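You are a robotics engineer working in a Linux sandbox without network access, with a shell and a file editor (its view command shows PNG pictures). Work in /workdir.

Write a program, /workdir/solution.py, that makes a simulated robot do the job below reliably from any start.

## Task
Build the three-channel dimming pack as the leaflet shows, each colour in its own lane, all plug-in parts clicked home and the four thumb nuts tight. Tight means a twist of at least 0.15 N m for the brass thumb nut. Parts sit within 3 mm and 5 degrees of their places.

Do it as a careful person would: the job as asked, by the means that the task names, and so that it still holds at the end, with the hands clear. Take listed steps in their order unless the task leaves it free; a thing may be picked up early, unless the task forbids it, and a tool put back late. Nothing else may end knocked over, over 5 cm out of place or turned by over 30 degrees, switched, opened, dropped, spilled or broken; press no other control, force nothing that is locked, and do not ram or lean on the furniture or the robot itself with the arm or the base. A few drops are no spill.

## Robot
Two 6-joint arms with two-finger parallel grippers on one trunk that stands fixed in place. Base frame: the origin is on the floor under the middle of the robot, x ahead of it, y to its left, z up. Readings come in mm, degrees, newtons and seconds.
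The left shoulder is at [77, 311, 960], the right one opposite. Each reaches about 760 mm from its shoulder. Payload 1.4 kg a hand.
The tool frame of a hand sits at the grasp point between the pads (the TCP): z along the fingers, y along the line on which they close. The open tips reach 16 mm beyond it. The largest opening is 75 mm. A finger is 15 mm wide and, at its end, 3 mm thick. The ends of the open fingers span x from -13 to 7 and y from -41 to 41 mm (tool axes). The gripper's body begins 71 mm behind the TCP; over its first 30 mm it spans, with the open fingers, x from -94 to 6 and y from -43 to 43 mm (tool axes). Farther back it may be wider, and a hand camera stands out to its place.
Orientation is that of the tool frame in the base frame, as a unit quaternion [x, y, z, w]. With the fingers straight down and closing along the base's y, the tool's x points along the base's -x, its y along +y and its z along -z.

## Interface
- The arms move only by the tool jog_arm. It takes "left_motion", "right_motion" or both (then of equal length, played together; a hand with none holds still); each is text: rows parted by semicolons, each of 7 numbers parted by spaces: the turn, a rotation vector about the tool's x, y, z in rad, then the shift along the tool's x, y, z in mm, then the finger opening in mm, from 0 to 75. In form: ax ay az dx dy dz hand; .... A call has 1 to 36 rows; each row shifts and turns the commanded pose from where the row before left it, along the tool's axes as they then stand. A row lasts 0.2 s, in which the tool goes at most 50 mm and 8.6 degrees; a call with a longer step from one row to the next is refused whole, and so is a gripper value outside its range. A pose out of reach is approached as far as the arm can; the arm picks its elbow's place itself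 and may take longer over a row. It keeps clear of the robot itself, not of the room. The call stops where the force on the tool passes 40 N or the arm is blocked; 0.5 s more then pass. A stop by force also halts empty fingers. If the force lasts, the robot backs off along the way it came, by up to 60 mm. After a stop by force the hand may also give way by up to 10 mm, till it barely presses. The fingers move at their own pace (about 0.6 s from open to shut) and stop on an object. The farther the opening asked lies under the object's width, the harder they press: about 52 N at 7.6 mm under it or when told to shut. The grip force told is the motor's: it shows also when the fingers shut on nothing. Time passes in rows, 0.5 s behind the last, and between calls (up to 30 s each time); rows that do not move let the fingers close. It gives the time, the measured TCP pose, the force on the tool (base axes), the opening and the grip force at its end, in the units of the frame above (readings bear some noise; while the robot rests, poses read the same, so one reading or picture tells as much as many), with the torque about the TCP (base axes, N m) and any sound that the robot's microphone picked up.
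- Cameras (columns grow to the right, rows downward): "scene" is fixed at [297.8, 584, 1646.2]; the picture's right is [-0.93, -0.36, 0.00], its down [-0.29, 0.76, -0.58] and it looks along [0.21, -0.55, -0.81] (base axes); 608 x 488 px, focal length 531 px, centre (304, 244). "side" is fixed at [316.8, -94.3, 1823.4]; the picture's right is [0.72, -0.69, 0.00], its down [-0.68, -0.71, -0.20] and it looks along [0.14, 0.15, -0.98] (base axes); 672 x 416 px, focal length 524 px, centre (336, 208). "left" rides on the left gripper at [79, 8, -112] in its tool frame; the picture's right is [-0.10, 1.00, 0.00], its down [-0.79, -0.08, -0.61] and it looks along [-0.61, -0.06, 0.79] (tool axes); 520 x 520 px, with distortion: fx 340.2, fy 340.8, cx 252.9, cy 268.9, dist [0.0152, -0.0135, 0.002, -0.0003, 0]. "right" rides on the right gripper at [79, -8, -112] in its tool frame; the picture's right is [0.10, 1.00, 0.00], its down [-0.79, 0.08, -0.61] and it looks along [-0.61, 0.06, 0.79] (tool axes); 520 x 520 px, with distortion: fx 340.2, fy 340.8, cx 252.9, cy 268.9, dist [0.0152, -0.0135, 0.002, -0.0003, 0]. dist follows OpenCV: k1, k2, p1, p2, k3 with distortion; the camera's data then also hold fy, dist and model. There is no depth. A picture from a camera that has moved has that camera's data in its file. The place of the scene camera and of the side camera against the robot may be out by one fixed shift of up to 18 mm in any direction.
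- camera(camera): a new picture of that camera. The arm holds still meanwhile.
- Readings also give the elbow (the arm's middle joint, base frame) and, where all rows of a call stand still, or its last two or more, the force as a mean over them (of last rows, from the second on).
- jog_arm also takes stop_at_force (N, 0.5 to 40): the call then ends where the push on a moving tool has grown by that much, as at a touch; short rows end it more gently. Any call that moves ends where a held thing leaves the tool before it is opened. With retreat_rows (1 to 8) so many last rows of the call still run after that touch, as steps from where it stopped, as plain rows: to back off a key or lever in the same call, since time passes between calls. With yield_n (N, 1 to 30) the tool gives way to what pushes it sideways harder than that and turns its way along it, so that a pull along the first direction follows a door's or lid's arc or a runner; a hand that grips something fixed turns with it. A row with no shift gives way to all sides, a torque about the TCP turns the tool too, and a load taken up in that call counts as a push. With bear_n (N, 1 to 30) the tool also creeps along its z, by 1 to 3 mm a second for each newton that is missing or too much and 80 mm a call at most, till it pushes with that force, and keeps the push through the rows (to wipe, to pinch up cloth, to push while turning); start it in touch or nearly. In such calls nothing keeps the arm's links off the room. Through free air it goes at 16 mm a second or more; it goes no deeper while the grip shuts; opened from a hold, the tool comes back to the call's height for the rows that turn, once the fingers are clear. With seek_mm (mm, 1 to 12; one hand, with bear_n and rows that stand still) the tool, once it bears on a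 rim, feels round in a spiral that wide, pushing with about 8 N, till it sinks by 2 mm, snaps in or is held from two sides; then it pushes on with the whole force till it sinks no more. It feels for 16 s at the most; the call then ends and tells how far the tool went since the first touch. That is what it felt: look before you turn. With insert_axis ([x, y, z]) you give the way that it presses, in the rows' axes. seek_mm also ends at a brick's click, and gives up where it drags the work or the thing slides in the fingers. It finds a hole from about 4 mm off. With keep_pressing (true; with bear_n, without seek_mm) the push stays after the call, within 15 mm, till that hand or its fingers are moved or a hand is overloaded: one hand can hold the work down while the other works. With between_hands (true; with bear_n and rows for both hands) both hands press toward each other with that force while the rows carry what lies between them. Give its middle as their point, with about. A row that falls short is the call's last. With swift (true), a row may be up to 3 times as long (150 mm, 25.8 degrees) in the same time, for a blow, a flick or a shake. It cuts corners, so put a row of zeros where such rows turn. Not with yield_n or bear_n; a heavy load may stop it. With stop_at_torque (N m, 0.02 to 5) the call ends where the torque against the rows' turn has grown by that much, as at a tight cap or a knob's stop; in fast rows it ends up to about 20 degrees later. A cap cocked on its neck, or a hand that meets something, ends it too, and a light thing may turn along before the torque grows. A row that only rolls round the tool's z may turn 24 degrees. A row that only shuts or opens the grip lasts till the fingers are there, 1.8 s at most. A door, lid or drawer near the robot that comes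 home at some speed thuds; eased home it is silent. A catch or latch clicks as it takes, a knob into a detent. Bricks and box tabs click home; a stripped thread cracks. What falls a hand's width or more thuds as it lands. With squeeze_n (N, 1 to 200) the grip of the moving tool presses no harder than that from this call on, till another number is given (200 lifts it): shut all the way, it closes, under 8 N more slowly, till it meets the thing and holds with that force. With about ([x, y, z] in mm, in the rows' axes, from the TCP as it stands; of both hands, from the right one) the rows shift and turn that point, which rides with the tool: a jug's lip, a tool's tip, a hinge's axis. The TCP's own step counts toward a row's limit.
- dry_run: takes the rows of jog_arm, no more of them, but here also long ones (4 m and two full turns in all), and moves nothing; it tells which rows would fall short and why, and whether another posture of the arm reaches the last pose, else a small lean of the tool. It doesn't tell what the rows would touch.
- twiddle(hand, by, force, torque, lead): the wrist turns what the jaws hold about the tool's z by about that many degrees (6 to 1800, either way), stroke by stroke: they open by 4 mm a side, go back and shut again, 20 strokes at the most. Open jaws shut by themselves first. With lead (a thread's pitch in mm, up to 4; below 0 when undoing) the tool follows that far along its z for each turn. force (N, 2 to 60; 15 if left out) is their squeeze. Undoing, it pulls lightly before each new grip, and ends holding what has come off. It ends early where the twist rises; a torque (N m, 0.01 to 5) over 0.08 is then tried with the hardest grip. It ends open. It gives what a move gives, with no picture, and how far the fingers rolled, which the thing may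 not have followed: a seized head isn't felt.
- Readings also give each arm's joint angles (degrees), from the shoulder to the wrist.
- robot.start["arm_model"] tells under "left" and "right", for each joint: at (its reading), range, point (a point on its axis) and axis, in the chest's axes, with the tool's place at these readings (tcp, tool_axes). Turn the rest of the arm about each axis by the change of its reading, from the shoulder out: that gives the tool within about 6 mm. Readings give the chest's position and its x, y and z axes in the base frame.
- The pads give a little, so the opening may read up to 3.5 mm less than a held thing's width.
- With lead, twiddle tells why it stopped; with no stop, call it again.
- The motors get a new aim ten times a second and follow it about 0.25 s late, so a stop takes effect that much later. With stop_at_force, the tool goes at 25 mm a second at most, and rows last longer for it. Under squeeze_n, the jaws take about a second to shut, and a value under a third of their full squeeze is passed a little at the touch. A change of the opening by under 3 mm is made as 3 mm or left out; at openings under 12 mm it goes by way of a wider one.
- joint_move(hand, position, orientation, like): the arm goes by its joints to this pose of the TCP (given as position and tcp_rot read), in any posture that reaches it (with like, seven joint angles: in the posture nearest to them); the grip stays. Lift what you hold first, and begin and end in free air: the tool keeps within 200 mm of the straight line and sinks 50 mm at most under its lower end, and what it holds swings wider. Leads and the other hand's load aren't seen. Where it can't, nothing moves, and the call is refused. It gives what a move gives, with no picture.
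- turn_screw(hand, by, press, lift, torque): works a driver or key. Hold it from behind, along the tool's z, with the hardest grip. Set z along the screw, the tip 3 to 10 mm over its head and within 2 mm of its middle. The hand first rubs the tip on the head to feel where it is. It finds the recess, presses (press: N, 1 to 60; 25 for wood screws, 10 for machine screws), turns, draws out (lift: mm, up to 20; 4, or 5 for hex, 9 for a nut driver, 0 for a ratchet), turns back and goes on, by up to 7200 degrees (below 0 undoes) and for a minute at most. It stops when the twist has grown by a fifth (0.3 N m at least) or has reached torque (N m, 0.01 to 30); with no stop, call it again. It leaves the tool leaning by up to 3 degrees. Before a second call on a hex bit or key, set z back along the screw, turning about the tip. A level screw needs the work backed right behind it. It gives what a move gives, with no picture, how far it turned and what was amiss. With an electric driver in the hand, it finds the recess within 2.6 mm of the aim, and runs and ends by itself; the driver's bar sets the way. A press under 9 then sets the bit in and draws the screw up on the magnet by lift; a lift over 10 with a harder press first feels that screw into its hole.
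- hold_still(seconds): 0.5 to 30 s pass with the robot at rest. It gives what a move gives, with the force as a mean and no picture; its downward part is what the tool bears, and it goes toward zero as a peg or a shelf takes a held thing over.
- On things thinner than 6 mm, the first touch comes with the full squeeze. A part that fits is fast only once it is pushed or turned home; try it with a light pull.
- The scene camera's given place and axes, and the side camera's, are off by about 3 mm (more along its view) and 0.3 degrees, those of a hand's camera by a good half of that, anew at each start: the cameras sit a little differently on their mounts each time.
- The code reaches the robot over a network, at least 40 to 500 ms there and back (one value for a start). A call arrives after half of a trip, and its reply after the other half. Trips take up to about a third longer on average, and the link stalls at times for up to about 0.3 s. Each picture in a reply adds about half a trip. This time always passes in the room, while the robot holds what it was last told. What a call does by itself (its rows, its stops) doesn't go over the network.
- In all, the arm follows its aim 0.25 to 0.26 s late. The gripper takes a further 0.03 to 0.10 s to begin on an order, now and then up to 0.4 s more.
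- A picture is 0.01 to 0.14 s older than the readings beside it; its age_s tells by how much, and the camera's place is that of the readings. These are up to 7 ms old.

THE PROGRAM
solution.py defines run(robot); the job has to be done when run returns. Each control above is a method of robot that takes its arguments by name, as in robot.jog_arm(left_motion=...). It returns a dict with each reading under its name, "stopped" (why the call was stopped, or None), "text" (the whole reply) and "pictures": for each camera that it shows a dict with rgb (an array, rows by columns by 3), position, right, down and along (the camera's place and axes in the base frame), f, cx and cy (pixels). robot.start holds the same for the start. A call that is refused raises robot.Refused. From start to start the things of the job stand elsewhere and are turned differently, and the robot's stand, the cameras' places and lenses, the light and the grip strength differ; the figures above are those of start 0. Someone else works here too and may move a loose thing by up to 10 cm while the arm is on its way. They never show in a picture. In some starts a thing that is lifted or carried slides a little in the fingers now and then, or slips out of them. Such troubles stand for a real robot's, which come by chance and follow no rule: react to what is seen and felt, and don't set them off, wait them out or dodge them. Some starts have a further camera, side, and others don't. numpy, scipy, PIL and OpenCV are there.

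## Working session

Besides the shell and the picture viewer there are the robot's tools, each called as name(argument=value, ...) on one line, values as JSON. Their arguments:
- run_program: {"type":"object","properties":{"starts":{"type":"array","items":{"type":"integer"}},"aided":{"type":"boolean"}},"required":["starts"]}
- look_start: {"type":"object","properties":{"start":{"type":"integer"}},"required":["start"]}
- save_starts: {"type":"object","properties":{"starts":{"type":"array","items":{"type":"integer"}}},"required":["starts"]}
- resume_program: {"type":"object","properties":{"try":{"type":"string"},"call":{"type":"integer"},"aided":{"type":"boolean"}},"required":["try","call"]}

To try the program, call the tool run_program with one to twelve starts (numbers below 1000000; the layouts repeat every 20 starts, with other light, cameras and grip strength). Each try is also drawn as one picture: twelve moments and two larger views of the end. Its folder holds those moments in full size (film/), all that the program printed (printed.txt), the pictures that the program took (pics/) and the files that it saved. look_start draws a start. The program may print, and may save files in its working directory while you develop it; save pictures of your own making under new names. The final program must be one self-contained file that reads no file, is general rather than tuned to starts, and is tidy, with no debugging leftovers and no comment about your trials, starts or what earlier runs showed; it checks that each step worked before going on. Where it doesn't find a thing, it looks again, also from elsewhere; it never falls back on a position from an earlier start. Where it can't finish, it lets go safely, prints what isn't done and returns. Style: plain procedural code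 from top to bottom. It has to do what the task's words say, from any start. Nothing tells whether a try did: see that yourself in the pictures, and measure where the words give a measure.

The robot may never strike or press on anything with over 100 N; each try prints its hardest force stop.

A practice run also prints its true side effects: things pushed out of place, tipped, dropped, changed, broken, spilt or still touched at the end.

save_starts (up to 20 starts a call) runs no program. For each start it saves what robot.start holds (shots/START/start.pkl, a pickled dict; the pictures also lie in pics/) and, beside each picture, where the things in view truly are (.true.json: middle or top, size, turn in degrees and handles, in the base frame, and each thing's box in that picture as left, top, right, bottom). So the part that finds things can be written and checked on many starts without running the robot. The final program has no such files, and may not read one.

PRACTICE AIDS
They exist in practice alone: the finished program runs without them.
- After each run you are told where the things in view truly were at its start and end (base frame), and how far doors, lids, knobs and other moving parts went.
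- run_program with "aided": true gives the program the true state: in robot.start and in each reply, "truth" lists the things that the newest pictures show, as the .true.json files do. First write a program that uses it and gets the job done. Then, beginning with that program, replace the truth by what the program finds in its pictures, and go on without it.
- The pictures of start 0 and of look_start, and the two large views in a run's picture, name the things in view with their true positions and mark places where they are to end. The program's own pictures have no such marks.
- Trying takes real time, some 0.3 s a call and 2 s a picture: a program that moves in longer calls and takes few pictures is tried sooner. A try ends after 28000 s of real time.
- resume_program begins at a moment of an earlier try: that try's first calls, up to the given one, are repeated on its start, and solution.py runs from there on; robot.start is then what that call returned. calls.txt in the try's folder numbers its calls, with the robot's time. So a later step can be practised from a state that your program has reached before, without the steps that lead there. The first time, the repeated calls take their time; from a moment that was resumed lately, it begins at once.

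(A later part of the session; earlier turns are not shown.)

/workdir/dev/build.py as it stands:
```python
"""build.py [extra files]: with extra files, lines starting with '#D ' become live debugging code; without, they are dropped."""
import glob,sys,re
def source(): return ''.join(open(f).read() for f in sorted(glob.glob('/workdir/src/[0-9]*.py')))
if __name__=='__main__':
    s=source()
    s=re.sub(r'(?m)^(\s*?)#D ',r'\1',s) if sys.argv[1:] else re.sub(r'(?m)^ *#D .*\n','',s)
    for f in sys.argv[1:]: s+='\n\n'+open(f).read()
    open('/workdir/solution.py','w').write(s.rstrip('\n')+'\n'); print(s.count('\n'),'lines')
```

run_program(starts=[164,166,168,170,174,175,176,177,178,162,169,173])

```text
start 164: the program ran to its end; ended at 2220 s after 1400 calls; force stops 0; side effects: none; picture: runs/044_start164/film.png
truly, at the start (base frame, mm): black face plate middle [526.0, -303.0, 778.0], turned -90.0 degrees; white outlet module middle [507.0, 307.0, 767.0], turned -131.0 degrees; white outlet module middle [447.0, 134.0, 767.0], turned 4.0 degrees; white outlet module middle [537.0, 123.0, 767.0], turned -91.0 degrees; yellow fuse middle [310.0, 288.0, 757.0], turned -132.0 degrees; yellow fuse middle [494.0, 203.0, 762.0], turned -90.0 degrees; yellow fuse middle [494.0, 133.0, 762.0], turned -90.0 degrees; red dimmer module middle [441.0, 201.0, 766.0], turned 4.0 degrees; green dimmer module middle [380.0, 31.0, 766.0], turned 95.0 degrees; blue dimmer module middle [403.0, 276.0, 766.0], turned -168.0 degrees; brass thumb nut middle [412.0, 321.0, 757.0], turned -158.0 degrees; brass thumb nut middle [284.0, 110.0, 749.0], turned -23.0 degrees; brass thumb nut middle [386.0, 82.0, 757.0], turned -88.0 degrees; brass thumb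 nut middle [357.0, 198.0, 757.0], turned 149.0 degrees; red lamp lens middle [349.0, -299.0, 758.0], turned -90.0 degrees; green lamp lens middle [375.0, -234.0, 758.0], turned 5.0 degrees
truly, at the end (base frame, mm): black face plate middle [498.0, -41.0, 802.0], turned -89.0 degrees; white outlet module middle [536.0, -102.0, 777.0], turned -89.0 degrees; white outlet module middle [533.0, 22.0, 776.0], turned 91.0 degrees; white outlet module middle [534.0, -40.0, 777.0], turned -89.0 degrees; yellow fuse middle [500.0, -103.0, 771.0], turned -89.0 degrees; yellow fuse middle [498.0, -41.0, 771.0], turned 91.0 degrees; yellow fuse middle [497.0, 21.0, 771.0], turned -89.0 degrees; red dimmer module middle [461.0, 20.0, 783.0], turned 91.0 degrees; green dimmer module middle [463.0, -42.0, 783.0], turned -89.0 degrees; blue dimmer module middle [464.0, -104.0, 783.0], turned -89.0 degrees; brass thumb nut middle [447.0, -145.0, 796.0], turned 167.0 degrees; brass thumb nut middle [553.0, -143.0, 796.0], turned -32.0 degrees; brass thumb nut middle [548.0, 63.0, 796.0], turned -91.0 degrees; brass thumb nut middle [442.0, 61.0, 796.0], turned 147.0 degrees; red lamp lens middle [497.0, 21.0, 797.0], turned 28.0 degrees; green lamp lens middle [499.0, -41.0, 797.0], turned 10.0 degrees
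Setback: the fuse is no longer there
The pack is built.

start 166: the program ran to its end; ended at 2471 s after 1505 calls; force stops 2, the hardest at 48 N; side effects: none; picture: runs/044_start166/film.png
truly, at the start (base frame, mm): black face plate middle [526.0, -303.0, 778.0], turned -90.0 degrees; white outlet module middle [559.0, 273.0, 767.0], turned -90.0 degrees; white outlet module middle [559.0, 203.0, 767.0], turned -90.0 degrees; white outlet module middle [559.0, 133.0, 767.0], turned -90.0 degrees; yellow fuse middle [597.0, 352.0, 751.0], turned 165.0 degrees; yellow fuse middle [506.0, 240.0, 757.0], turned 13.0 degrees; yellow fuse middle [494.0, 133.0, 762.0], turned -90.0 degrees; red dimmer module middle [443.0, 114.0, 766.0], turned 42.0 degrees; green dimmer module middle [372.0, 15.0, 766.0], turned 135.0 degrees; blue dimmer module middle [284.0, 331.0, 755.0], turned 70.0 degrees; brass thumb nut middle [380.0, 259.0, 757.0], turned 141.0 degrees; brass thumb nut middle [309.0, 134.0, 757.0], turned 72.0 degrees; brass thumb nut middle [363.0, 103.0, 757.0], turned -40.0 degrees; brass thumb nut middle [281.0, 211.0, 746.0], turned -178.0 degrees; red lamp lens middle [324.0, -409.0, 758.0], turned -103.0 degrees; green lamp lens middle [432.0, -351.0, 758.0], turned -156.0 degrees
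truly, at the end (base frame, mm): black face plate middle [510.0, -42.0, 802.0], turned -90.0 degrees; white outlet module middle [547.0, -103.0, 777.0], turned -90.0 degrees; white outlet module middle [547.0, -41.0, 777.0], turned -90.0 degrees; white outlet module middle [547.0, 21.0, 777.0], turned -90.0 degrees; yellow fuse middle [511.0, -103.0, 771.0], turned -90.0 degrees; yellow fuse middle [511.0, -42.0, 771.0], turned 90.0 degrees; yellow fuse middle [511.0, 21.0, 771.0], turned -90.0 degrees; red dimmer module middle [475.0, 21.0, 783.0], turned -90.0 degrees; green dimmer module middle [475.0, -42.0, 783.0], turned -90.0 degrees; blue dimmer module middle [475.0, -103.0, 783.0], turned 90.0 degrees; brass thumb nut middle [457.0, -144.0, 796.0], turned 137.0 degrees; brass thumb nut middle [563.0, -144.0, 796.0], turned 173.0 degrees; brass thumb nut middle [563.0, 62.0, 796.0], turned -2.0 degrees; brass thumb nut middle [457.0, 62.0, 796.0], turned 84.0 degrees; red lamp lens middle [511.0, 20.0, 797.0], turned -61.0 degrees; green lamp lens middle [511.0, -42.0, 797.0], turned -83.0 degrees
The pack is built.

start 168: the program ran to its end; ended at 2490 s after 1628 calls; force stops 0; side effects: none; picture: runs/044_start168/film.png
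truly, at the start (base frame, mm): black face plate middle [526.0, -353.0, 778.0], turned -90.0 degrees; white outlet module middle [559.0, 223.0, 767.0], turned -90.0 degrees; white outlet module middle [559.0, 153.0, 767.0], turned -90.0 degrees; white outlet module middle [559.0, 83.0, 767.0], turned -90.0 degrees; yellow fuse middle [544.0, 304.0, 751.0], turned 163.0 degrees; yellow fuse middle [500.0, 191.0, 757.0], turned -67.0 degrees; yellow fuse middle [511.0, 152.0, 757.0], turned 88.0 degrees; red dimmer module middle [424.0, 153.0, 774.0], turned -90.0 degrees; green dimmer module middle [424.0, 83.0, 774.0], turned -90.0 degrees; blue dimmer module middle [449.0, 294.0, 762.0], turned 70.0 degrees; brass thumb nut middle [324.0, 204.0, 757.0], turned 156.0 degrees; brass thumb nut middle [398.0, 19.0, 757.0], turned 18.0 degrees; brass thumb nut middle [280.0, 28.0, 746.0], turned -22.0 degrees; brass thumb nut middle [352.0, 139.0, 757.0], turned -81.0 degrees; red lamp lens middle [348.0, -362.0, 758.0], turned -116.0 degrees; green lamp lens middle [362.0, -409.0, 758.0], turned 83.0 degrees
truly, at the end (base frame, mm): black face plate middle [502.0, -92.0, 802.0], turned -90.0 degrees; white outlet module middle [539.0, -155.0, 777.0], turned 90.0 degrees; white outlet module middle [539.0, -92.0, 777.0], turned -90.0 degrees; white outlet module middle [539.0, -30.0, 777.0], turned -90.0 degrees; yellow fuse middle [503.0, -154.0, 771.0], turned 90.0 degrees; yellow fuse middle [503.0, -92.0, 771.0], turned -90.0 degrees; yellow fuse middle [502.0, -30.0, 771.0], turned -90.0 degrees; red dimmer module middle [466.0, -30.0, 783.0], turned -90.0 degrees; green dimmer module middle [467.0, -92.0, 783.0], turned -90.0 degrees; blue dimmer module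 middle [467.0, -154.0, 783.0], turned 90.0 degrees; brass thumb nut middle [449.0, -195.0, 796.0], turned 130.0 degrees; brass thumb nut middle [554.0, 11.0, 796.0], turned 126.0 degrees; brass thumb nut middle [555.0, -195.0, 796.0], turned -100.0 degrees; brass thumb nut middle [448.0, 11.0, 796.0], turned -65.0 degrees; red lamp lens middle [503.0, -30.0, 797.0], turned -132.0 degrees; green lamp lens middle [503.0, -92.0, 797.0], turned 171.0 degrees
Setback: the outlet is no longer there
Setback: the fingers missed the dimmer
The pack is built.

start 170: the program ran to its end; ended at 2464 s after 1539 calls; force stops 0; side effects: none; picture: runs/044_start170/film.png
truly, at the start (base frame, mm): black face plate middle [576.0, -403.0, 778.0], turned -90.0 degrees; white outlet module middle [609.0, 173.0, 767.0], turned -90.0 degrees; white outlet module middle [389.0, -61.0, 767.0], turned -73.0 degrees; white outlet module middle [609.0, 33.0, 767.0], turned -90.0 degrees; yellow fuse middle [666.0, 243.0, 751.0], turned -100.0 degrees; yellow fuse middle [565.0, 27.0, 757.0], turned 64.0 degrees; yellow fuse middle [512.0, 71.0, 757.0], turned -107.0 degrees; red dimmer module middle [490.0, 133.0, 766.0], turned -61.0 degrees; green dimmer module middle [561.0, 130.0, 766.0], turned 5.0 degrees; blue dimmer module middle [478.0, 264.0, 763.0], turned 28.0 degrees; brass thumb nut middle [362.0, 184.0, 757.0], turned -122.0 degrees; brass thumb nut middle [336.0, -38.0, 751.0], turned -89.0 degrees; brass thumb nut middle [363.0, 48.0, 757.0], turned -65.0 degrees; brass thumb nut middle [345.0, 100.0, 757.0], turned -146.0 degrees; red lamp lens middle [422.0, -425.0, 758.0], turned -10.0 degrees; green lamp lens middle [432.0, -517.0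, 758.0], turned -91.0 degrees
truly, at the end (base frame, mm): black face plate middle [572.0, -139.0, 802.0], turned -91.0 degrees; white outlet module middle [608.0, -202.0, 777.0], turned -91.0 degrees; white outlet module middle [610.0, -78.0, 777.0], turned -91.0 degrees; white outlet module middle [609.0, -140.0, 776.0], turned 89.0 degrees; yellow fuse middle [572.0, -202.0, 771.0], turned -91.0 degrees; yellow fuse middle [573.0, -140.0, 771.0], turned -91.0 degrees; yellow fuse middle [574.0, -78.0, 771.0], turned -91.0 degrees; red dimmer module middle [538.0, -77.0, 783.0], turned -91.0 degrees; green dimmer module middle [537.0, -139.0, 783.0], turned -91.0 degrees; blue dimmer module middle [536.0, -201.0, 783.0], turned 89.0 degrees; brass thumb nut middle [518.0, -242.0, 796.0], turned -117.0 degrees; brass thumb nut middle [626.0, -37.0, 796.0], turned -51.0 degrees; brass thumb nut middle [624.0, -243.0, 796.0], turned -59.0 degrees; brass thumb nut middle [520.0, -36.0, 796.0], turned -62.0 degrees; red lamp lens middle [574.0, -77.0, 797.0], turned 50.0 degrees; green lamp lens middle [573.0, -139.0, 797.0], turned -120.0 degrees
The pack is built.

start 174: the program ran to its end; ended at 2269 s after 1460 calls; force stops 0; side effects: none; picture: runs/044_start174/film.png
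truly, at the start (base frame, mm): black face plate middle [476.0, -353.0, 778.0], turned -90.0 degrees; white outlet module middle [470.0, 262.0, 767.0], turned 73.0 degrees; white outlet module middle [509.0, 153.0, 767.0], turned -90.0 degrees; white outlet module middle [512.0, 73.0, 767.0], turned 108.0 degrees; yellow fuse middle [314.0, 237.0, 757.0], turned -96.0 degrees; yellow fuse middle [328.0, -24.0, 757.0], turned 175.0 degrees; yellow fuse middle [355.0, -227.0, 757.0], turned -75.0 degrees; red dimmer module middle [395.0, 107.0, 766.0], turned -80.0 degrees; green dimmer module middle [296.0, -81.0, 766.0], turned 125.0 degrees; blue dimmer module middle [408.0, 232.0, 766.0], turned 109.0 degrees; brass thumb nut middle [284.0, 296.0, 752.0], turned 179.0 degrees; brass thumb nut middle [304.0, 25.0, 757.0], turned 113.0 degrees; brass thumb nut middle [253.0, 35.0, 757.0], turned -54.0 degrees; brass thumb nut middle [317.0, 80.0, 757.0], turned -113.0 degrees; red lamp lens middle [365.0, -463.0, 758.0], turned 121.0 degrees; green lamp lens middle [296.0, -443.0, 758.0], turned -4.0 degrees
truly, at the end (base frame, mm): black face plate middle [447.0, -91.0, 802.0], turned -90.0 degrees; white outlet module middle [483.0, -153.0, 777.0], turned 90.0 degrees; white outlet module middle [483.0, -91.0, 777.0], turned -90.0 degrees; white outlet module middle [483.0, -29.0, 777.0], turned 90.0 degrees; yellow fuse middle [447.0, -153.0, 771.0], turned -90.0 degrees; yellow fuse middle [447.0, -29.0, 771.0], turned -90.0 degrees; yellow fuse middle [447.0, -91.0, 771.0], turned 90.0 degrees; red dimmer module middle [411.0, -29.0, 783.0], turned 90.0 degrees; green dimmer module middle [411.0, -91.0, 783.0], turned -90.0 degrees; blue dimmer module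 middle [411.0, -153.0, 783.0], turned -90.0 degrees; brass thumb nut middle [393.0, -194.0, 796.0], turned 49.0 degrees; brass thumb nut middle [499.0, 12.0, 796.0], turned -159.0 degrees; brass thumb nut middle [393.0, 12.0, 796.0], turned 12.0 degrees; brass thumb nut middle [499.0, -194.0, 796.0], turned -71.0 degrees; red lamp lens middle [448.0, -29.0, 797.0], turned 164.0 degrees; green lamp lens middle [448.0, -91.0, 797.0], turned -63.0 degrees
The pack is built.

start 175: the program ran to its end; ended at 2167 s after 1395 calls; force stops 0; side effects: none; picture: runs/044_start175/film.png
truly, at the start (base frame, mm): black face plate middle [526.0, -253.0, 778.0], turned -90.0 degrees; white outlet module middle [559.0, 323.0, 767.0], turned -90.0 degrees; white outlet module middle [559.0, 253.0, 767.0], turned -90.0 degrees; white outlet module middle [372.0, 6.0, 767.0], turned 1.0 degrees; yellow fuse middle [463.0, 372.0, 757.0], turned 43.0 degrees; yellow fuse middle [494.0, 253.0, 762.0], turned -90.0 degrees; yellow fuse middle [478.0, 169.0, 757.0], turned 5.0 degrees; red dimmer module middle [346.0, 82.0, 766.0], turned 176.0 degrees; green dimmer module middle [379.0, -144.0, 766.0], turned 79.0 degrees; blue dimmer module middle [335.0, 378.0, 766.0], turned 126.0 degrees; brass thumb nut middle [414.0, 335.0, 757.0], turned -58.0 degrees; brass thumb nut middle [307.0, 171.0, 757.0], turned 115.0 degrees; brass thumb nut middle [375.0, 223.0, 757.0], turned -33.0 degrees; brass thumb nut middle [388.0, 147.0, 757.0], turned 64.0 degrees; red lamp lens middle [352.0, -278.0, 758.0], turned 134.0 degrees; green lamp lens middle [371.0, -323.0, 758.0], turned -70.0 degrees
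truly, at the end (base frame, mm): black face plate middle [498.0, 10.0, 802.0], turned -90.0 degrees; white outlet module middle [534.0, -53.0, 777.0], turned -91.0 degrees; white outlet module middle [534.0, 9.0, 776.0], turned -90.0 degrees; white outlet module middle [535.0, 71.0, 777.0], turned 89.0 degrees; yellow fuse middle [498.0, -53.0, 771.0], turned 90.0 degrees; yellow fuse middle [498.0, 9.0, 771.0], turned 90.0 degrees; yellow fuse middle [499.0, 71.0, 771.0], turned 90.0 degrees; red dimmer module middle [463.0, 71.0, 783.0], turned -90.0 degrees; blue dimmer module middle [462.0, -53.0, 783.0], turned -90.0 degrees; brass thumb nut middle [444.0, -94.0, 796.0], turned -90.0 degrees; brass thumb nut middle [550.0, -94.0, 796.0], turned 178.0 degrees; brass thumb nut middle [445.0, 112.0, 796.0], turned -38.0 degrees; brass thumb nut middle [551.0, 112.0, 796.0], turned 100.0 degrees; red lamp lens middle [499.0, 72.0, 797.0], turned -55.0 degrees; green lamp lens middle [499.0, 10.0, 797.0], turned -92.0 degrees; blue lamp lens middle [499.0, -52.0, 797.0], turned 136.0 degrees
The pack is built.

start 176: the program ran to its end; ended at 2715 s after 1606 calls; force stops 1, the hardest at 40 N; side effects: none; picture: runs/044_start176/film.png
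truly, at the start (base frame, mm): black face plate middle [576.0, -253.0, 778.0], turned -90.0 degrees; white outlet module middle [706.0, 351.0, 754.0], turned 92.0 degrees; white outlet module middle [420.0, 32.0, 767.0], turned -87.0 degrees; white outlet module middle [559.0, 163.0, 767.0], turned 51.0 degrees; yellow fuse middle [329.0, 322.0, 751.0], turned 171.0 degrees; yellow fuse middle [411.0, 95.0, 757.0], turned 4.0 degrees; yellow fuse middle [573.0, 277.0, 757.0], turned 86.0 degrees; red dimmer module middle [474.0, 253.0, 774.0], turned -90.0 degrees; green dimmer module middle [532.0, 275.0, 766.0], turned -83.0 degrees; blue dimmer module middle [457.0, 399.0, 762.0], turned 53.0 degrees; brass thumb nut middle [541.0, 326.0, 757.0], turned -101.0 degrees; brass thumb nut middle [350.0, 244.0, 757.0], turned -167.0 degrees; brass thumb nut middle [416.0, 195.0, 757.0], turned -152.0 degrees; brass thumb nut middle [399.0, 137.0, 757.0], turned -90.0 degrees; red lamp lens middle [388.0, -284.0, 758.0], turned 160.0 degrees; green lamp lens middle [398.0, -324.0, 758.0], turned -123.0 degrees
truly, at the end (base frame, mm): black face plate middle [560.0, 15.0, 802.0], turned -88.0 degrees; white outlet module middle [599.0, -45.0, 777.0], turned 92.0 degrees; white outlet module middle [595.0, 79.0, 777.0], turned -88.0 degrees; white outlet module middle [597.0, 17.0, 777.0], turned -88.0 degrees; yellow fuse middle [563.0, -46.0, 771.0], turned 92.0 degrees; yellow fuse middle [559.0, 78.0, 771.0], turned 92.0 degrees; yellow fuse middle [561.0, 16.0, 771.0], turned 92.0 degrees; red dimmer module middle [523.0, 76.0, 783.0], turned -88.0 degrees; green dimmer module middle [525.0, 14.0, 783.0], turned 91.0 degrees; blue dimmer module middle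 [527.0, -48.0, 783.0], turned -88.0 degrees; brass thumb nut middle [511.0, -89.0, 796.0], turned -74.0 degrees; brass thumb nut middle [503.0, 117.0, 796.0], turned -127.0 degrees; brass thumb nut middle [617.0, -85.0, 796.0], turned -85.0 degrees; brass thumb nut middle [609.0, 120.0, 796.0], turned 155.0 degrees; red lamp lens middle [559.0, 77.0, 797.0], turned -54.0 degrees; green lamp lens middle [561.0, 15.0, 797.0], turned 164.0 degrees
Setback: the fingers missed the fuse
Setback: the fingers missed the dimmer
The pack is built.

start 177: the program ran to its end; ended at 2111 s after 1364 calls; force stops 1, the hardest at 40 N; side effects: none; picture: runs/044_start177/film.png
truly, at the start (base frame, mm): black face plate middle [476.0, -203.0, 778.0], turned -90.0 degrees; white outlet module middle [509.0, 373.0, 767.0], turned -90.0 degrees; white outlet module middle [509.0, 303.0, 767.0], turned -90.0 degrees; white outlet module middle [509.0, 233.0, 767.0], turned -90.0 degrees; yellow fuse middle [347.0, 370.0, 757.0], turned 124.0 degrees; yellow fuse middle [474.0, 237.0, 757.0], turned 79.0 degrees; yellow fuse middle [423.0, 228.0, 757.0], turned 41.0 degrees; red dimmer module middle [394.0, 303.0, 766.0], turned 153.0 degrees; green dimmer module middle [374.0, 233.0, 774.0], turned -90.0 degrees; blue dimmer module middle [247.0, 148.0, 766.0], turned -111.0 degrees; brass thumb nut middle [454.0, 393.0, 757.0], turned -68.0 degrees; brass thumb nut middle [261.0, 308.0, 757.0], turned 163.0 degrees; brass thumb nut middle [331.0, 251.0, 757.0], turned 93.0 degrees; brass thumb nut middle [277.0, 228.0, 757.0], turned -64.0 degrees; red lamp lens middle [334.0, -187.0, 758.0], turned -90.0 degrees; green lamp lens middle [318.0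, -320.0, 758.0], turned -144.0 degrees
truly, at the end (base frame, mm): black face plate middle [447.0, 59.0, 802.0], turned -90.0 degrees; white outlet module middle [483.0, -3.0, 777.0], turned -91.0 degrees; white outlet module middle [484.0, 59.0, 777.0], turned -91.0 degrees; white outlet module middle [484.0, 121.0, 777.0], turned -91.0 degrees; yellow fuse middle [447.0, -2.0, 771.0], turned -91.0 degrees; yellow fuse middle [448.0, 60.0, 771.0], turned 89.0 degrees; yellow fuse middle [448.0, 122.0, 771.0], turned -91.0 degrees; red dimmer module middle [412.0, 122.0, 783.0], turned 90.0 degrees; green dimmer module middle [412.0, 60.0, 783.0], turned -91.0 degrees; blue dimmer module middle [411.0, -2.0, 783.0], turned -90.0 degrees; brass thumb nut middle [393.0, -43.0, 796.0], turned -57.0 degrees; brass thumb nut middle [395.0, 163.0, 796.0], turned -130.0 degrees; brass thumb nut middle [500.0, 162.0, 796.0], turned 137.0 degrees; brass thumb nut middle [499.0, -44.0, 796.0], turned -43.0 degrees; red lamp lens middle [448.0, 121.0, 797.0], turned 136.0 degrees; green lamp lens middle [448.0, 59.0, 797.0], turned 90.0 degrees
The pack is built.

start 178: the program ran to its end; ended at 2229 s after 1431 calls; force stops 0; side effects: none; picture: runs/044_start178/film.png
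truly, at the start (base frame, mm): black face plate middle [526.0, -303.0, 778.0], turned -90.0 degrees; white outlet module middle [582.0, 120.0, 767.0], turned -1.0 degrees; white outlet module middle [559.0, 203.0, 767.0], turned -90.0 degrees; white outlet module middle [521.0, 121.0, 767.0], turned -41.0 degrees; yellow fuse middle [465.0, 283.0, 757.0], turned 139.0 degrees; yellow fuse middle [476.0, 232.0, 757.0], turned -50.0 degrees; yellow fuse middle [329.0, 17.0, 757.0], turned 10.0 degrees; red dimmer module middle [376.0, -8.0, 766.0], turned 177.0 degrees; green dimmer module middle [441.0, 181.0, 766.0], turned -170.0 degrees; blue dimmer module middle [363.0, 327.0, 766.0], turned 164.0 degrees; brass thumb nut middle [423.0, 320.0, 757.0], turned 164.0 degrees; brass thumb nut middle [366.0, 192.0, 757.0], turned -1.0 degrees; brass thumb nut middle [356.0, 110.0, 757.0], turned -98.0 degrees; brass thumb nut middle [335.0, 61.0, 757.0], turned 97.0 degrees; red lamp lens middle [422.0, -321.0, 758.0], turned -104.0 degrees; green lamp lens middle [370.0, -408.0, 758.0], turned 157.0 degrees
truly, at the end (base frame, mm): black face plate middle [502.0, -42.0, 802.0], turned -90.0 degrees; white outlet module middle [538.0, -41.0, 777.0], turned 90.0 degrees; white outlet module middle [538.0, -103.0, 777.0], turned 90.0 degrees; white outlet module middle [538.0, 21.0, 777.0], turned -90.0 degrees; yellow fuse middle [502.0, -103.0, 771.0], turned -90.0 degrees; yellow fuse middle [502.0, -41.0, 771.0], turned -90.0 degrees; yellow fuse middle [502.0, 21.0, 771.0], turned 90.0 degrees; red dimmer module middle [466.0, 21.0, 783.0], turned 90.0 degrees; green dimmer module middle [466.0, -41.0, 783.0], turned 90.0 degrees; blue dimmer module middle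 [466.0, -103.0, 783.0], turned 90.0 degrees; brass thumb nut middle [448.0, -144.0, 796.0], turned 139.0 degrees; brass thumb nut middle [448.0, 62.0, 796.0], turned 4.0 degrees; brass thumb nut middle [554.0, -144.0, 796.0], turned -166.0 degrees; brass thumb nut middle [554.0, 62.0, 796.0], turned -94.0 degrees; red lamp lens middle [503.0, 20.0, 797.0], turned -8.0 degrees; green lamp lens middle [503.0, -42.0, 797.0], turned 98.0 degrees
Setback: the fuse is no longer there
The pack is built.

start 162: the program ran to its end; ended at 2767 s after 1550 calls; force stops 0; side effects: none; picture: runs/044_start162/film.png
truly, at the start (base frame, mm): black face plate middle [576.0, -403.0, 778.0], turned -90.0 degrees; white outlet module middle [571.0, 175.0, 767.0], turned 96.0 degrees; white outlet module middle [618.0, 33.0, 767.0], turned 131.0 degrees; white outlet module middle [551.0, 35.0, 767.0], turned 139.0 degrees; yellow fuse middle [533.0, 157.0, 757.0], turned 87.0 degrees; yellow fuse middle [424.0, -70.0, 757.0], turned -180.0 degrees; yellow fuse middle [488.0, 4.0, 757.0], turned 86.0 degrees; red dimmer module middle [477.0, 53.0, 766.0], turned -106.0 degrees; green dimmer module middle [394.0, -119.0, 766.0], turned -179.0 degrees; blue dimmer module middle [433.0, 245.0, 761.0], turned 104.0 degrees; brass thumb nut middle [373.0, 198.0, 757.0], turned -172.0 degrees; brass thumb nut middle [388.0, 146.0, 757.0], turned -54.0 degrees; brass thumb nut middle [366.0, 23.0, 757.0], turned -46.0 degrees; brass thumb nut middle [334.0, 125.0, 749.0], turned -172.0 degrees; red lamp lens middle [419.0, -415.0, 758.0], turned 126.0 degrees; green lamp lens middle [378.0, -463.0, 758.0], turned 93.0 degrees
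truly, at the end (base frame, mm): black face plate middle [545.0, -140.0, 802.0], turned -88.0 degrees; white outlet module middle [584.0, -200.0, 777.0], turned -88.0 degrees; white outlet module middle [581.0, -76.0, 776.0], turned 92.0 degrees; white outlet module middle [583.0, -138.0, 776.0], turned -88.0 degrees; yellow fuse middle [548.0, -201.0, 771.0], turned -89.0 degrees; yellow fuse middle [545.0, -77.0, 771.0], turned -89.0 degrees; yellow fuse middle [547.0, -139.0, 771.0], turned -89.0 degrees; red dimmer module middle [509.0, -78.0, 783.0], turned -88.0 degrees; green dimmer module middle [511.0, -140.0, 783.0], turned 91.0 degrees; blue dimmer module middle [512.0, -202.0, 783.0], turned -88.0 degrees; brass thumb nut middle [496.0, -244.0, 796.0], turned 41.0 degrees; brass thumb nut middle [489.0, -38.0, 796.0], turned -80.0 degrees; brass thumb nut middle [595.0, -35.0, 796.0], turned -145.0 degrees; brass thumb nut middle [602.0, -241.0, 796.0], turned 68.0 degrees; red lamp lens middle [544.0, -78.0, 797.0], turned 159.0 degrees; green lamp lens middle [546.0, -140.0, 797.0], turned 20.0 degrees
The pack is built.

start 169: the program ran to its end; ended at 2433 s after 1582 calls; force stops 1, the hardest at 40 N; side effects: none; picture: runs/044_start169/film.png
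truly, at the start (base frame, mm): black face plate middle [476.0, -353.0, 778.0], turned -90.0 degrees; white outlet module middle [604.0, 226.0, 757.0], turned 1.0 degrees; white outlet module middle [386.0, 64.0, 767.0], turned 49.0 degrees; white outlet module middle [508.0, 57.0, 767.0], turned 174.0 degrees; yellow fuse middle [342.0, 298.0, 746.0], turned 161.0 degrees; yellow fuse middle [519.0, 107.0, 757.0], turned -41.0 degrees; yellow fuse middle [457.0, 95.0, 757.0], turned -52.0 degrees; red dimmer module middle [398.0, 168.0, 766.0], turned -170.0 degrees; green dimmer module middle [286.0, -99.0, 766.0], turned -62.0 degrees; blue dimmer module middle [225.0, 288.0, 756.0], turned 178.0 degrees; brass thumb nut middle [496.0, 293.0, 749.0], turned -108.0 degrees; brass thumb nut middle [235.0, 140.0, 751.0], turned -59.0 degrees; brass thumb nut middle [274.0, 186.0, 757.0], turned 96.0 degrees; brass thumb nut middle [329.0, 100.0, 757.0], turned -164.0 degrees; red lamp lens middle [275.0, -470.0, 758.0], turned 152.0 degrees; green lamp lens middle [314.0, -398.0, 758.0], turned -81.0 degrees
truly, at the end (base frame, mm): black face plate middle [446.0, -91.0, 802.0], turned -89.0 degrees; white outlet module middle [485.0, -152.0, 777.0], turned 92.0 degrees; white outlet module middle [481.0, -28.0, 777.0], turned -89.0 degrees; white outlet module middle [483.0, -90.0, 777.0], turned 91.0 degrees; yellow fuse middle [447.0, -91.0, 771.0], turned -89.0 degrees; yellow fuse middle [445.0, -29.0, 771.0], turned -89.0 degrees; red dimmer module middle [409.0, -30.0, 783.0], turned -89.0 degrees; blue dimmer module middle [413.0, -154.0, 783.0], turned -88.0 degrees; brass thumb nut middle [396.0, -196.0, 796.0], turned -124.0 degrees; brass thumb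 nut middle [502.0, -192.0, 796.0], turned 110.0 degrees; brass thumb nut middle [390.0, 10.0, 796.0], turned 135.0 degrees; brass thumb nut middle [496.0, 13.0, 796.0], turned -89.0 degrees; red lamp lens middle [446.0, -29.0, 797.0], turned -104.0 degrees; green lamp lens middle [447.0, -91.0, 797.0], turned -33.0 degrees; blue lamp lens middle [448.0, -153.0, 797.0], turned 155.0 degrees; red knob middle [409.0, -31.0, 802.0], turned 124.0 degrees
The pack is built.

start 173: the program ran to its end; ended at 2207 s after 1349 calls; force stops 0; side effects: none; picture: runs/044_start173/film.png
truly, at the start (base frame, mm): black face plate middle [426.0, -403.0, 778.0], turned -90.0 degrees; white outlet module middle [459.0, 173.0, 767.0], turned -90.0 degrees; white outlet module middle [459.0, 103.0, 767.0], turned -90.0 degrees; white outlet module middle [459.0, 33.0, 767.0], turned -90.0 degrees; yellow fuse middle [355.0, 227.0, 757.0], turned 40.0 degrees; yellow fuse middle [383.0, 140.0, 757.0], turned -10.0 degrees; yellow fuse middle [411.0, 55.0, 757.0], turned 158.0 degrees; red dimmer module middle [317.0, 127.0, 766.0], turned -148.0 degrees; green dimmer module middle [245.0, -95.0, 766.0], turned 173.0 degrees; blue dimmer module middle [235.0, 223.0, 766.0], turned 164.0 degrees; brass thumb nut middle [225.0, -147.0, 757.0], turned 123.0 degrees; brass thumb nut middle [277.0, -15.0, 757.0], turned -13.0 degrees; brass thumb nut middle [216.0, 63.0, 757.0], turned 56.0 degrees; brass thumb nut middle [199.0, 114.0, 757.0], turned 140.0 degrees; red lamp lens middle [277.0, -414.0, 758.0], turned 116.0 degrees; green lamp lens middle [315.0, -377.0, 758.0], turned 141.0 degrees
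truly, at the end (base frame, mm): black face plate middle [398.0, -139.0, 802.0], turned -90.0 degrees; white outlet module middle [434.0, -201.0, 777.0], turned -90.0 degrees; white outlet module middle [434.0, -140.0, 777.0], turned -90.0 degrees; white outlet module middle [434.0, -78.0, 777.0], turned -90.0 degrees; yellow fuse middle [398.0, -202.0, 771.0], turned 90.0 degrees; yellow fuse middle [398.0, -140.0, 771.0], turned 90.0 degrees; yellow fuse middle [398.0, -78.0, 771.0], turned 90.0 degrees; red dimmer module middle [362.0, -78.0, 783.0], turned -90.0 degrees; green dimmer module middle [362.0, -140.0, 783.0], turned -90.0 degrees; blue dimmer module middle [362.0, -202.0, 783.0], turned 90.0 degrees; brass thumb nut middle [450.0, -243.0, 796.0], turned -119.0 degrees; brass thumb nut middle [451.0, -37.0, 796.0], turned -9.0 degrees; brass thumb nut middle [345.0, -37.0, 796.0], turned 110.0 degrees; brass thumb nut middle [344.0, -243.0, 796.0], turned 178.0 degrees; red lamp lens middle [399.0, -77.0, 797.0], turned 117.0 degrees; green lamp lens middle [399.0, -139.0, 797.0], turned 157.0 degrees
Setback: the outlet is no longer there
The pack is built.
```

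```bash
cd /workdir; ls runs/044_start164; ls runs/044_start164/film; ls runs/044_start164/pics | tail -5; python3 -c "
from PIL import Image
print(Image.open('runs/044_start164/film.png').size)
import glob
for f in sorted(glob.glob('runs/044_start164/film/*'))[-4:]: print(f, Image.open(f).size)"; tail -3 runs/044_start164/calls.txt; cmp solution.py <(python3 dev/build.py >/dev/null; cat solution.py) && echo same
```

```text
calls.txt
film
film.png
pics
printed.txt
solution.py
00_0s.png
01_41s.png
02_121s.png
03_211s.png
04_330s.png
05_506s.png
06_777s.png
07_961s.png
08_1186s.png
09_1462s.png
10_1997s.png
11_2220s.png
976_right.png
983_right.json
983_right.png
995_right.json
995_right.png
(1280, 1000)
runs/044_start164/film/08_1186s.png (640, 400)
runs/044_start164/film/09_1462s.png (640, 400)
runs/044_start164/film/10_1997s.png (640, 400)
runs/044_start164/film/11_2220s.png (640, 400)
1398 2216.4 s jog_arm
1399 2217.4 s jog_arm
1400 2220.4 s jog_arm
same
```

View /workdir/runs/044_start164/film.png

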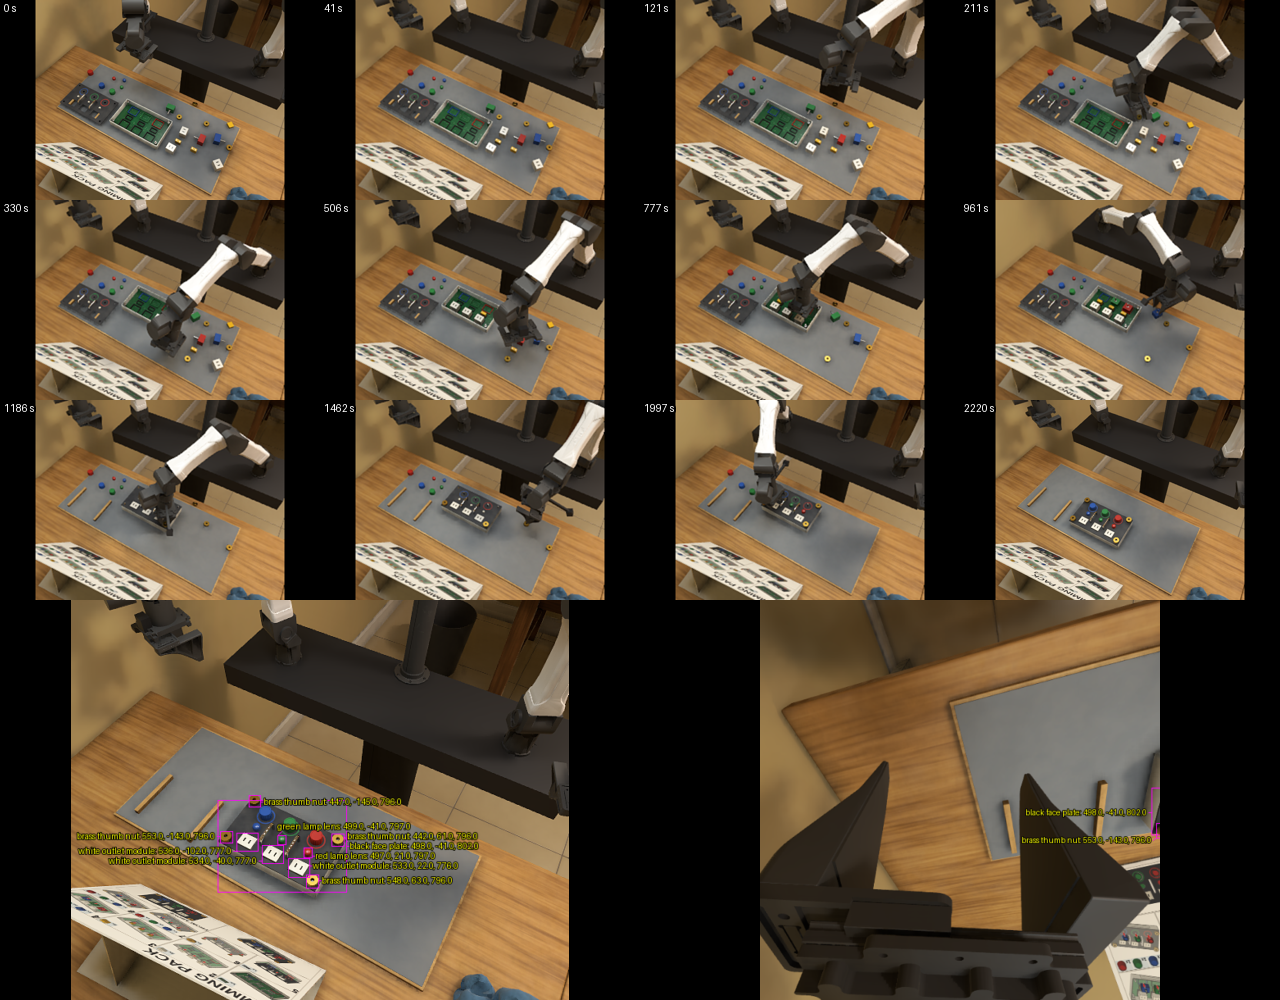

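```bash
cd /workdir; cat > dev/ends.py <<'EOF'
import sys,glob,os,re
from PIL import Image, ImageDraw
run=sys.argv[1]; back=int(sys.argv[2]) if len(sys.argv)>2 else 1
dirs=sorted(glob.glob(f'/workdir/runs/{run}_start*'))
W=420
out=Image.new('RGB',(4*W,((len(dirs)+3)//4)*W))
for i,d in enumerate(dirs):
    if back==0:
        f=sorted(glob.glob(d+'/film/*.png'))[-1]
        im=Image.open(f).convert('RGB').crop((170,90,470,390))
    else:
        fs=sorted(glob.glob(d+'/pics/*.png'),key=lambda f:int(os.path.basename(f).split('_')[0]))
        f=fs[-back]; im=Image.open(f).convert('RGB')
    im=im.resize((W,W),Image.LANCZOS)
    ImageDraw.Draw(im).text((4,4),os.path.basename(d)+' '+os.path.basename(f),fill=(255,255,0))
    out.paste(im,((i%4)*W,(i//4)*W))
out.save(f'/workdir/tmp/ends_{run}_{back}.png')
EOF
python3 dev/ends.py 044 1; python3 dev/ends.py 044 0; for d in runs/044_*; do echo $d $(ls $d/pics/*.png | wc -l) $(ls $d/pics/*.png | sed 's/.*\///' | sort -n | tail -1) $(tail -1 $d/calls.txt); done
```

```text
runs/044_start162 376 1620_right.png 1550 2766.6 s jog_arm
runs/044_start164 342 1466_right.png 1400 2220.4 s jog_arm
runs/044_start166 345 1570_right.png 1505 2471.0 s jog_arm
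runs/044_start168 397 1696_right.png 1628 2489.9 s jog_arm
runs/044_start169 366 1650_right.png 1582 2432.9 s jog_arm
runs/044_start170 347 1606_right.png 1539 2464.2 s jog_arm
runs/044_start173 328 1410_right.png 1349 2207.2 s jog_arm
runs/044_start174 345 1525_right.png 1460 2269.3 s jog_arm
runs/044_start175 344 1461_left.png 1395 2166.7 s jog_arm
runs/044_start176 384 1676_left.png 1606 2714.8 s jog_arm
runs/044_start177 327 1430_left.png 1364 2111.0 s jog_arm
runs/044_start178 354 1497_right.png 1431 2228.5 s jog_arm
```

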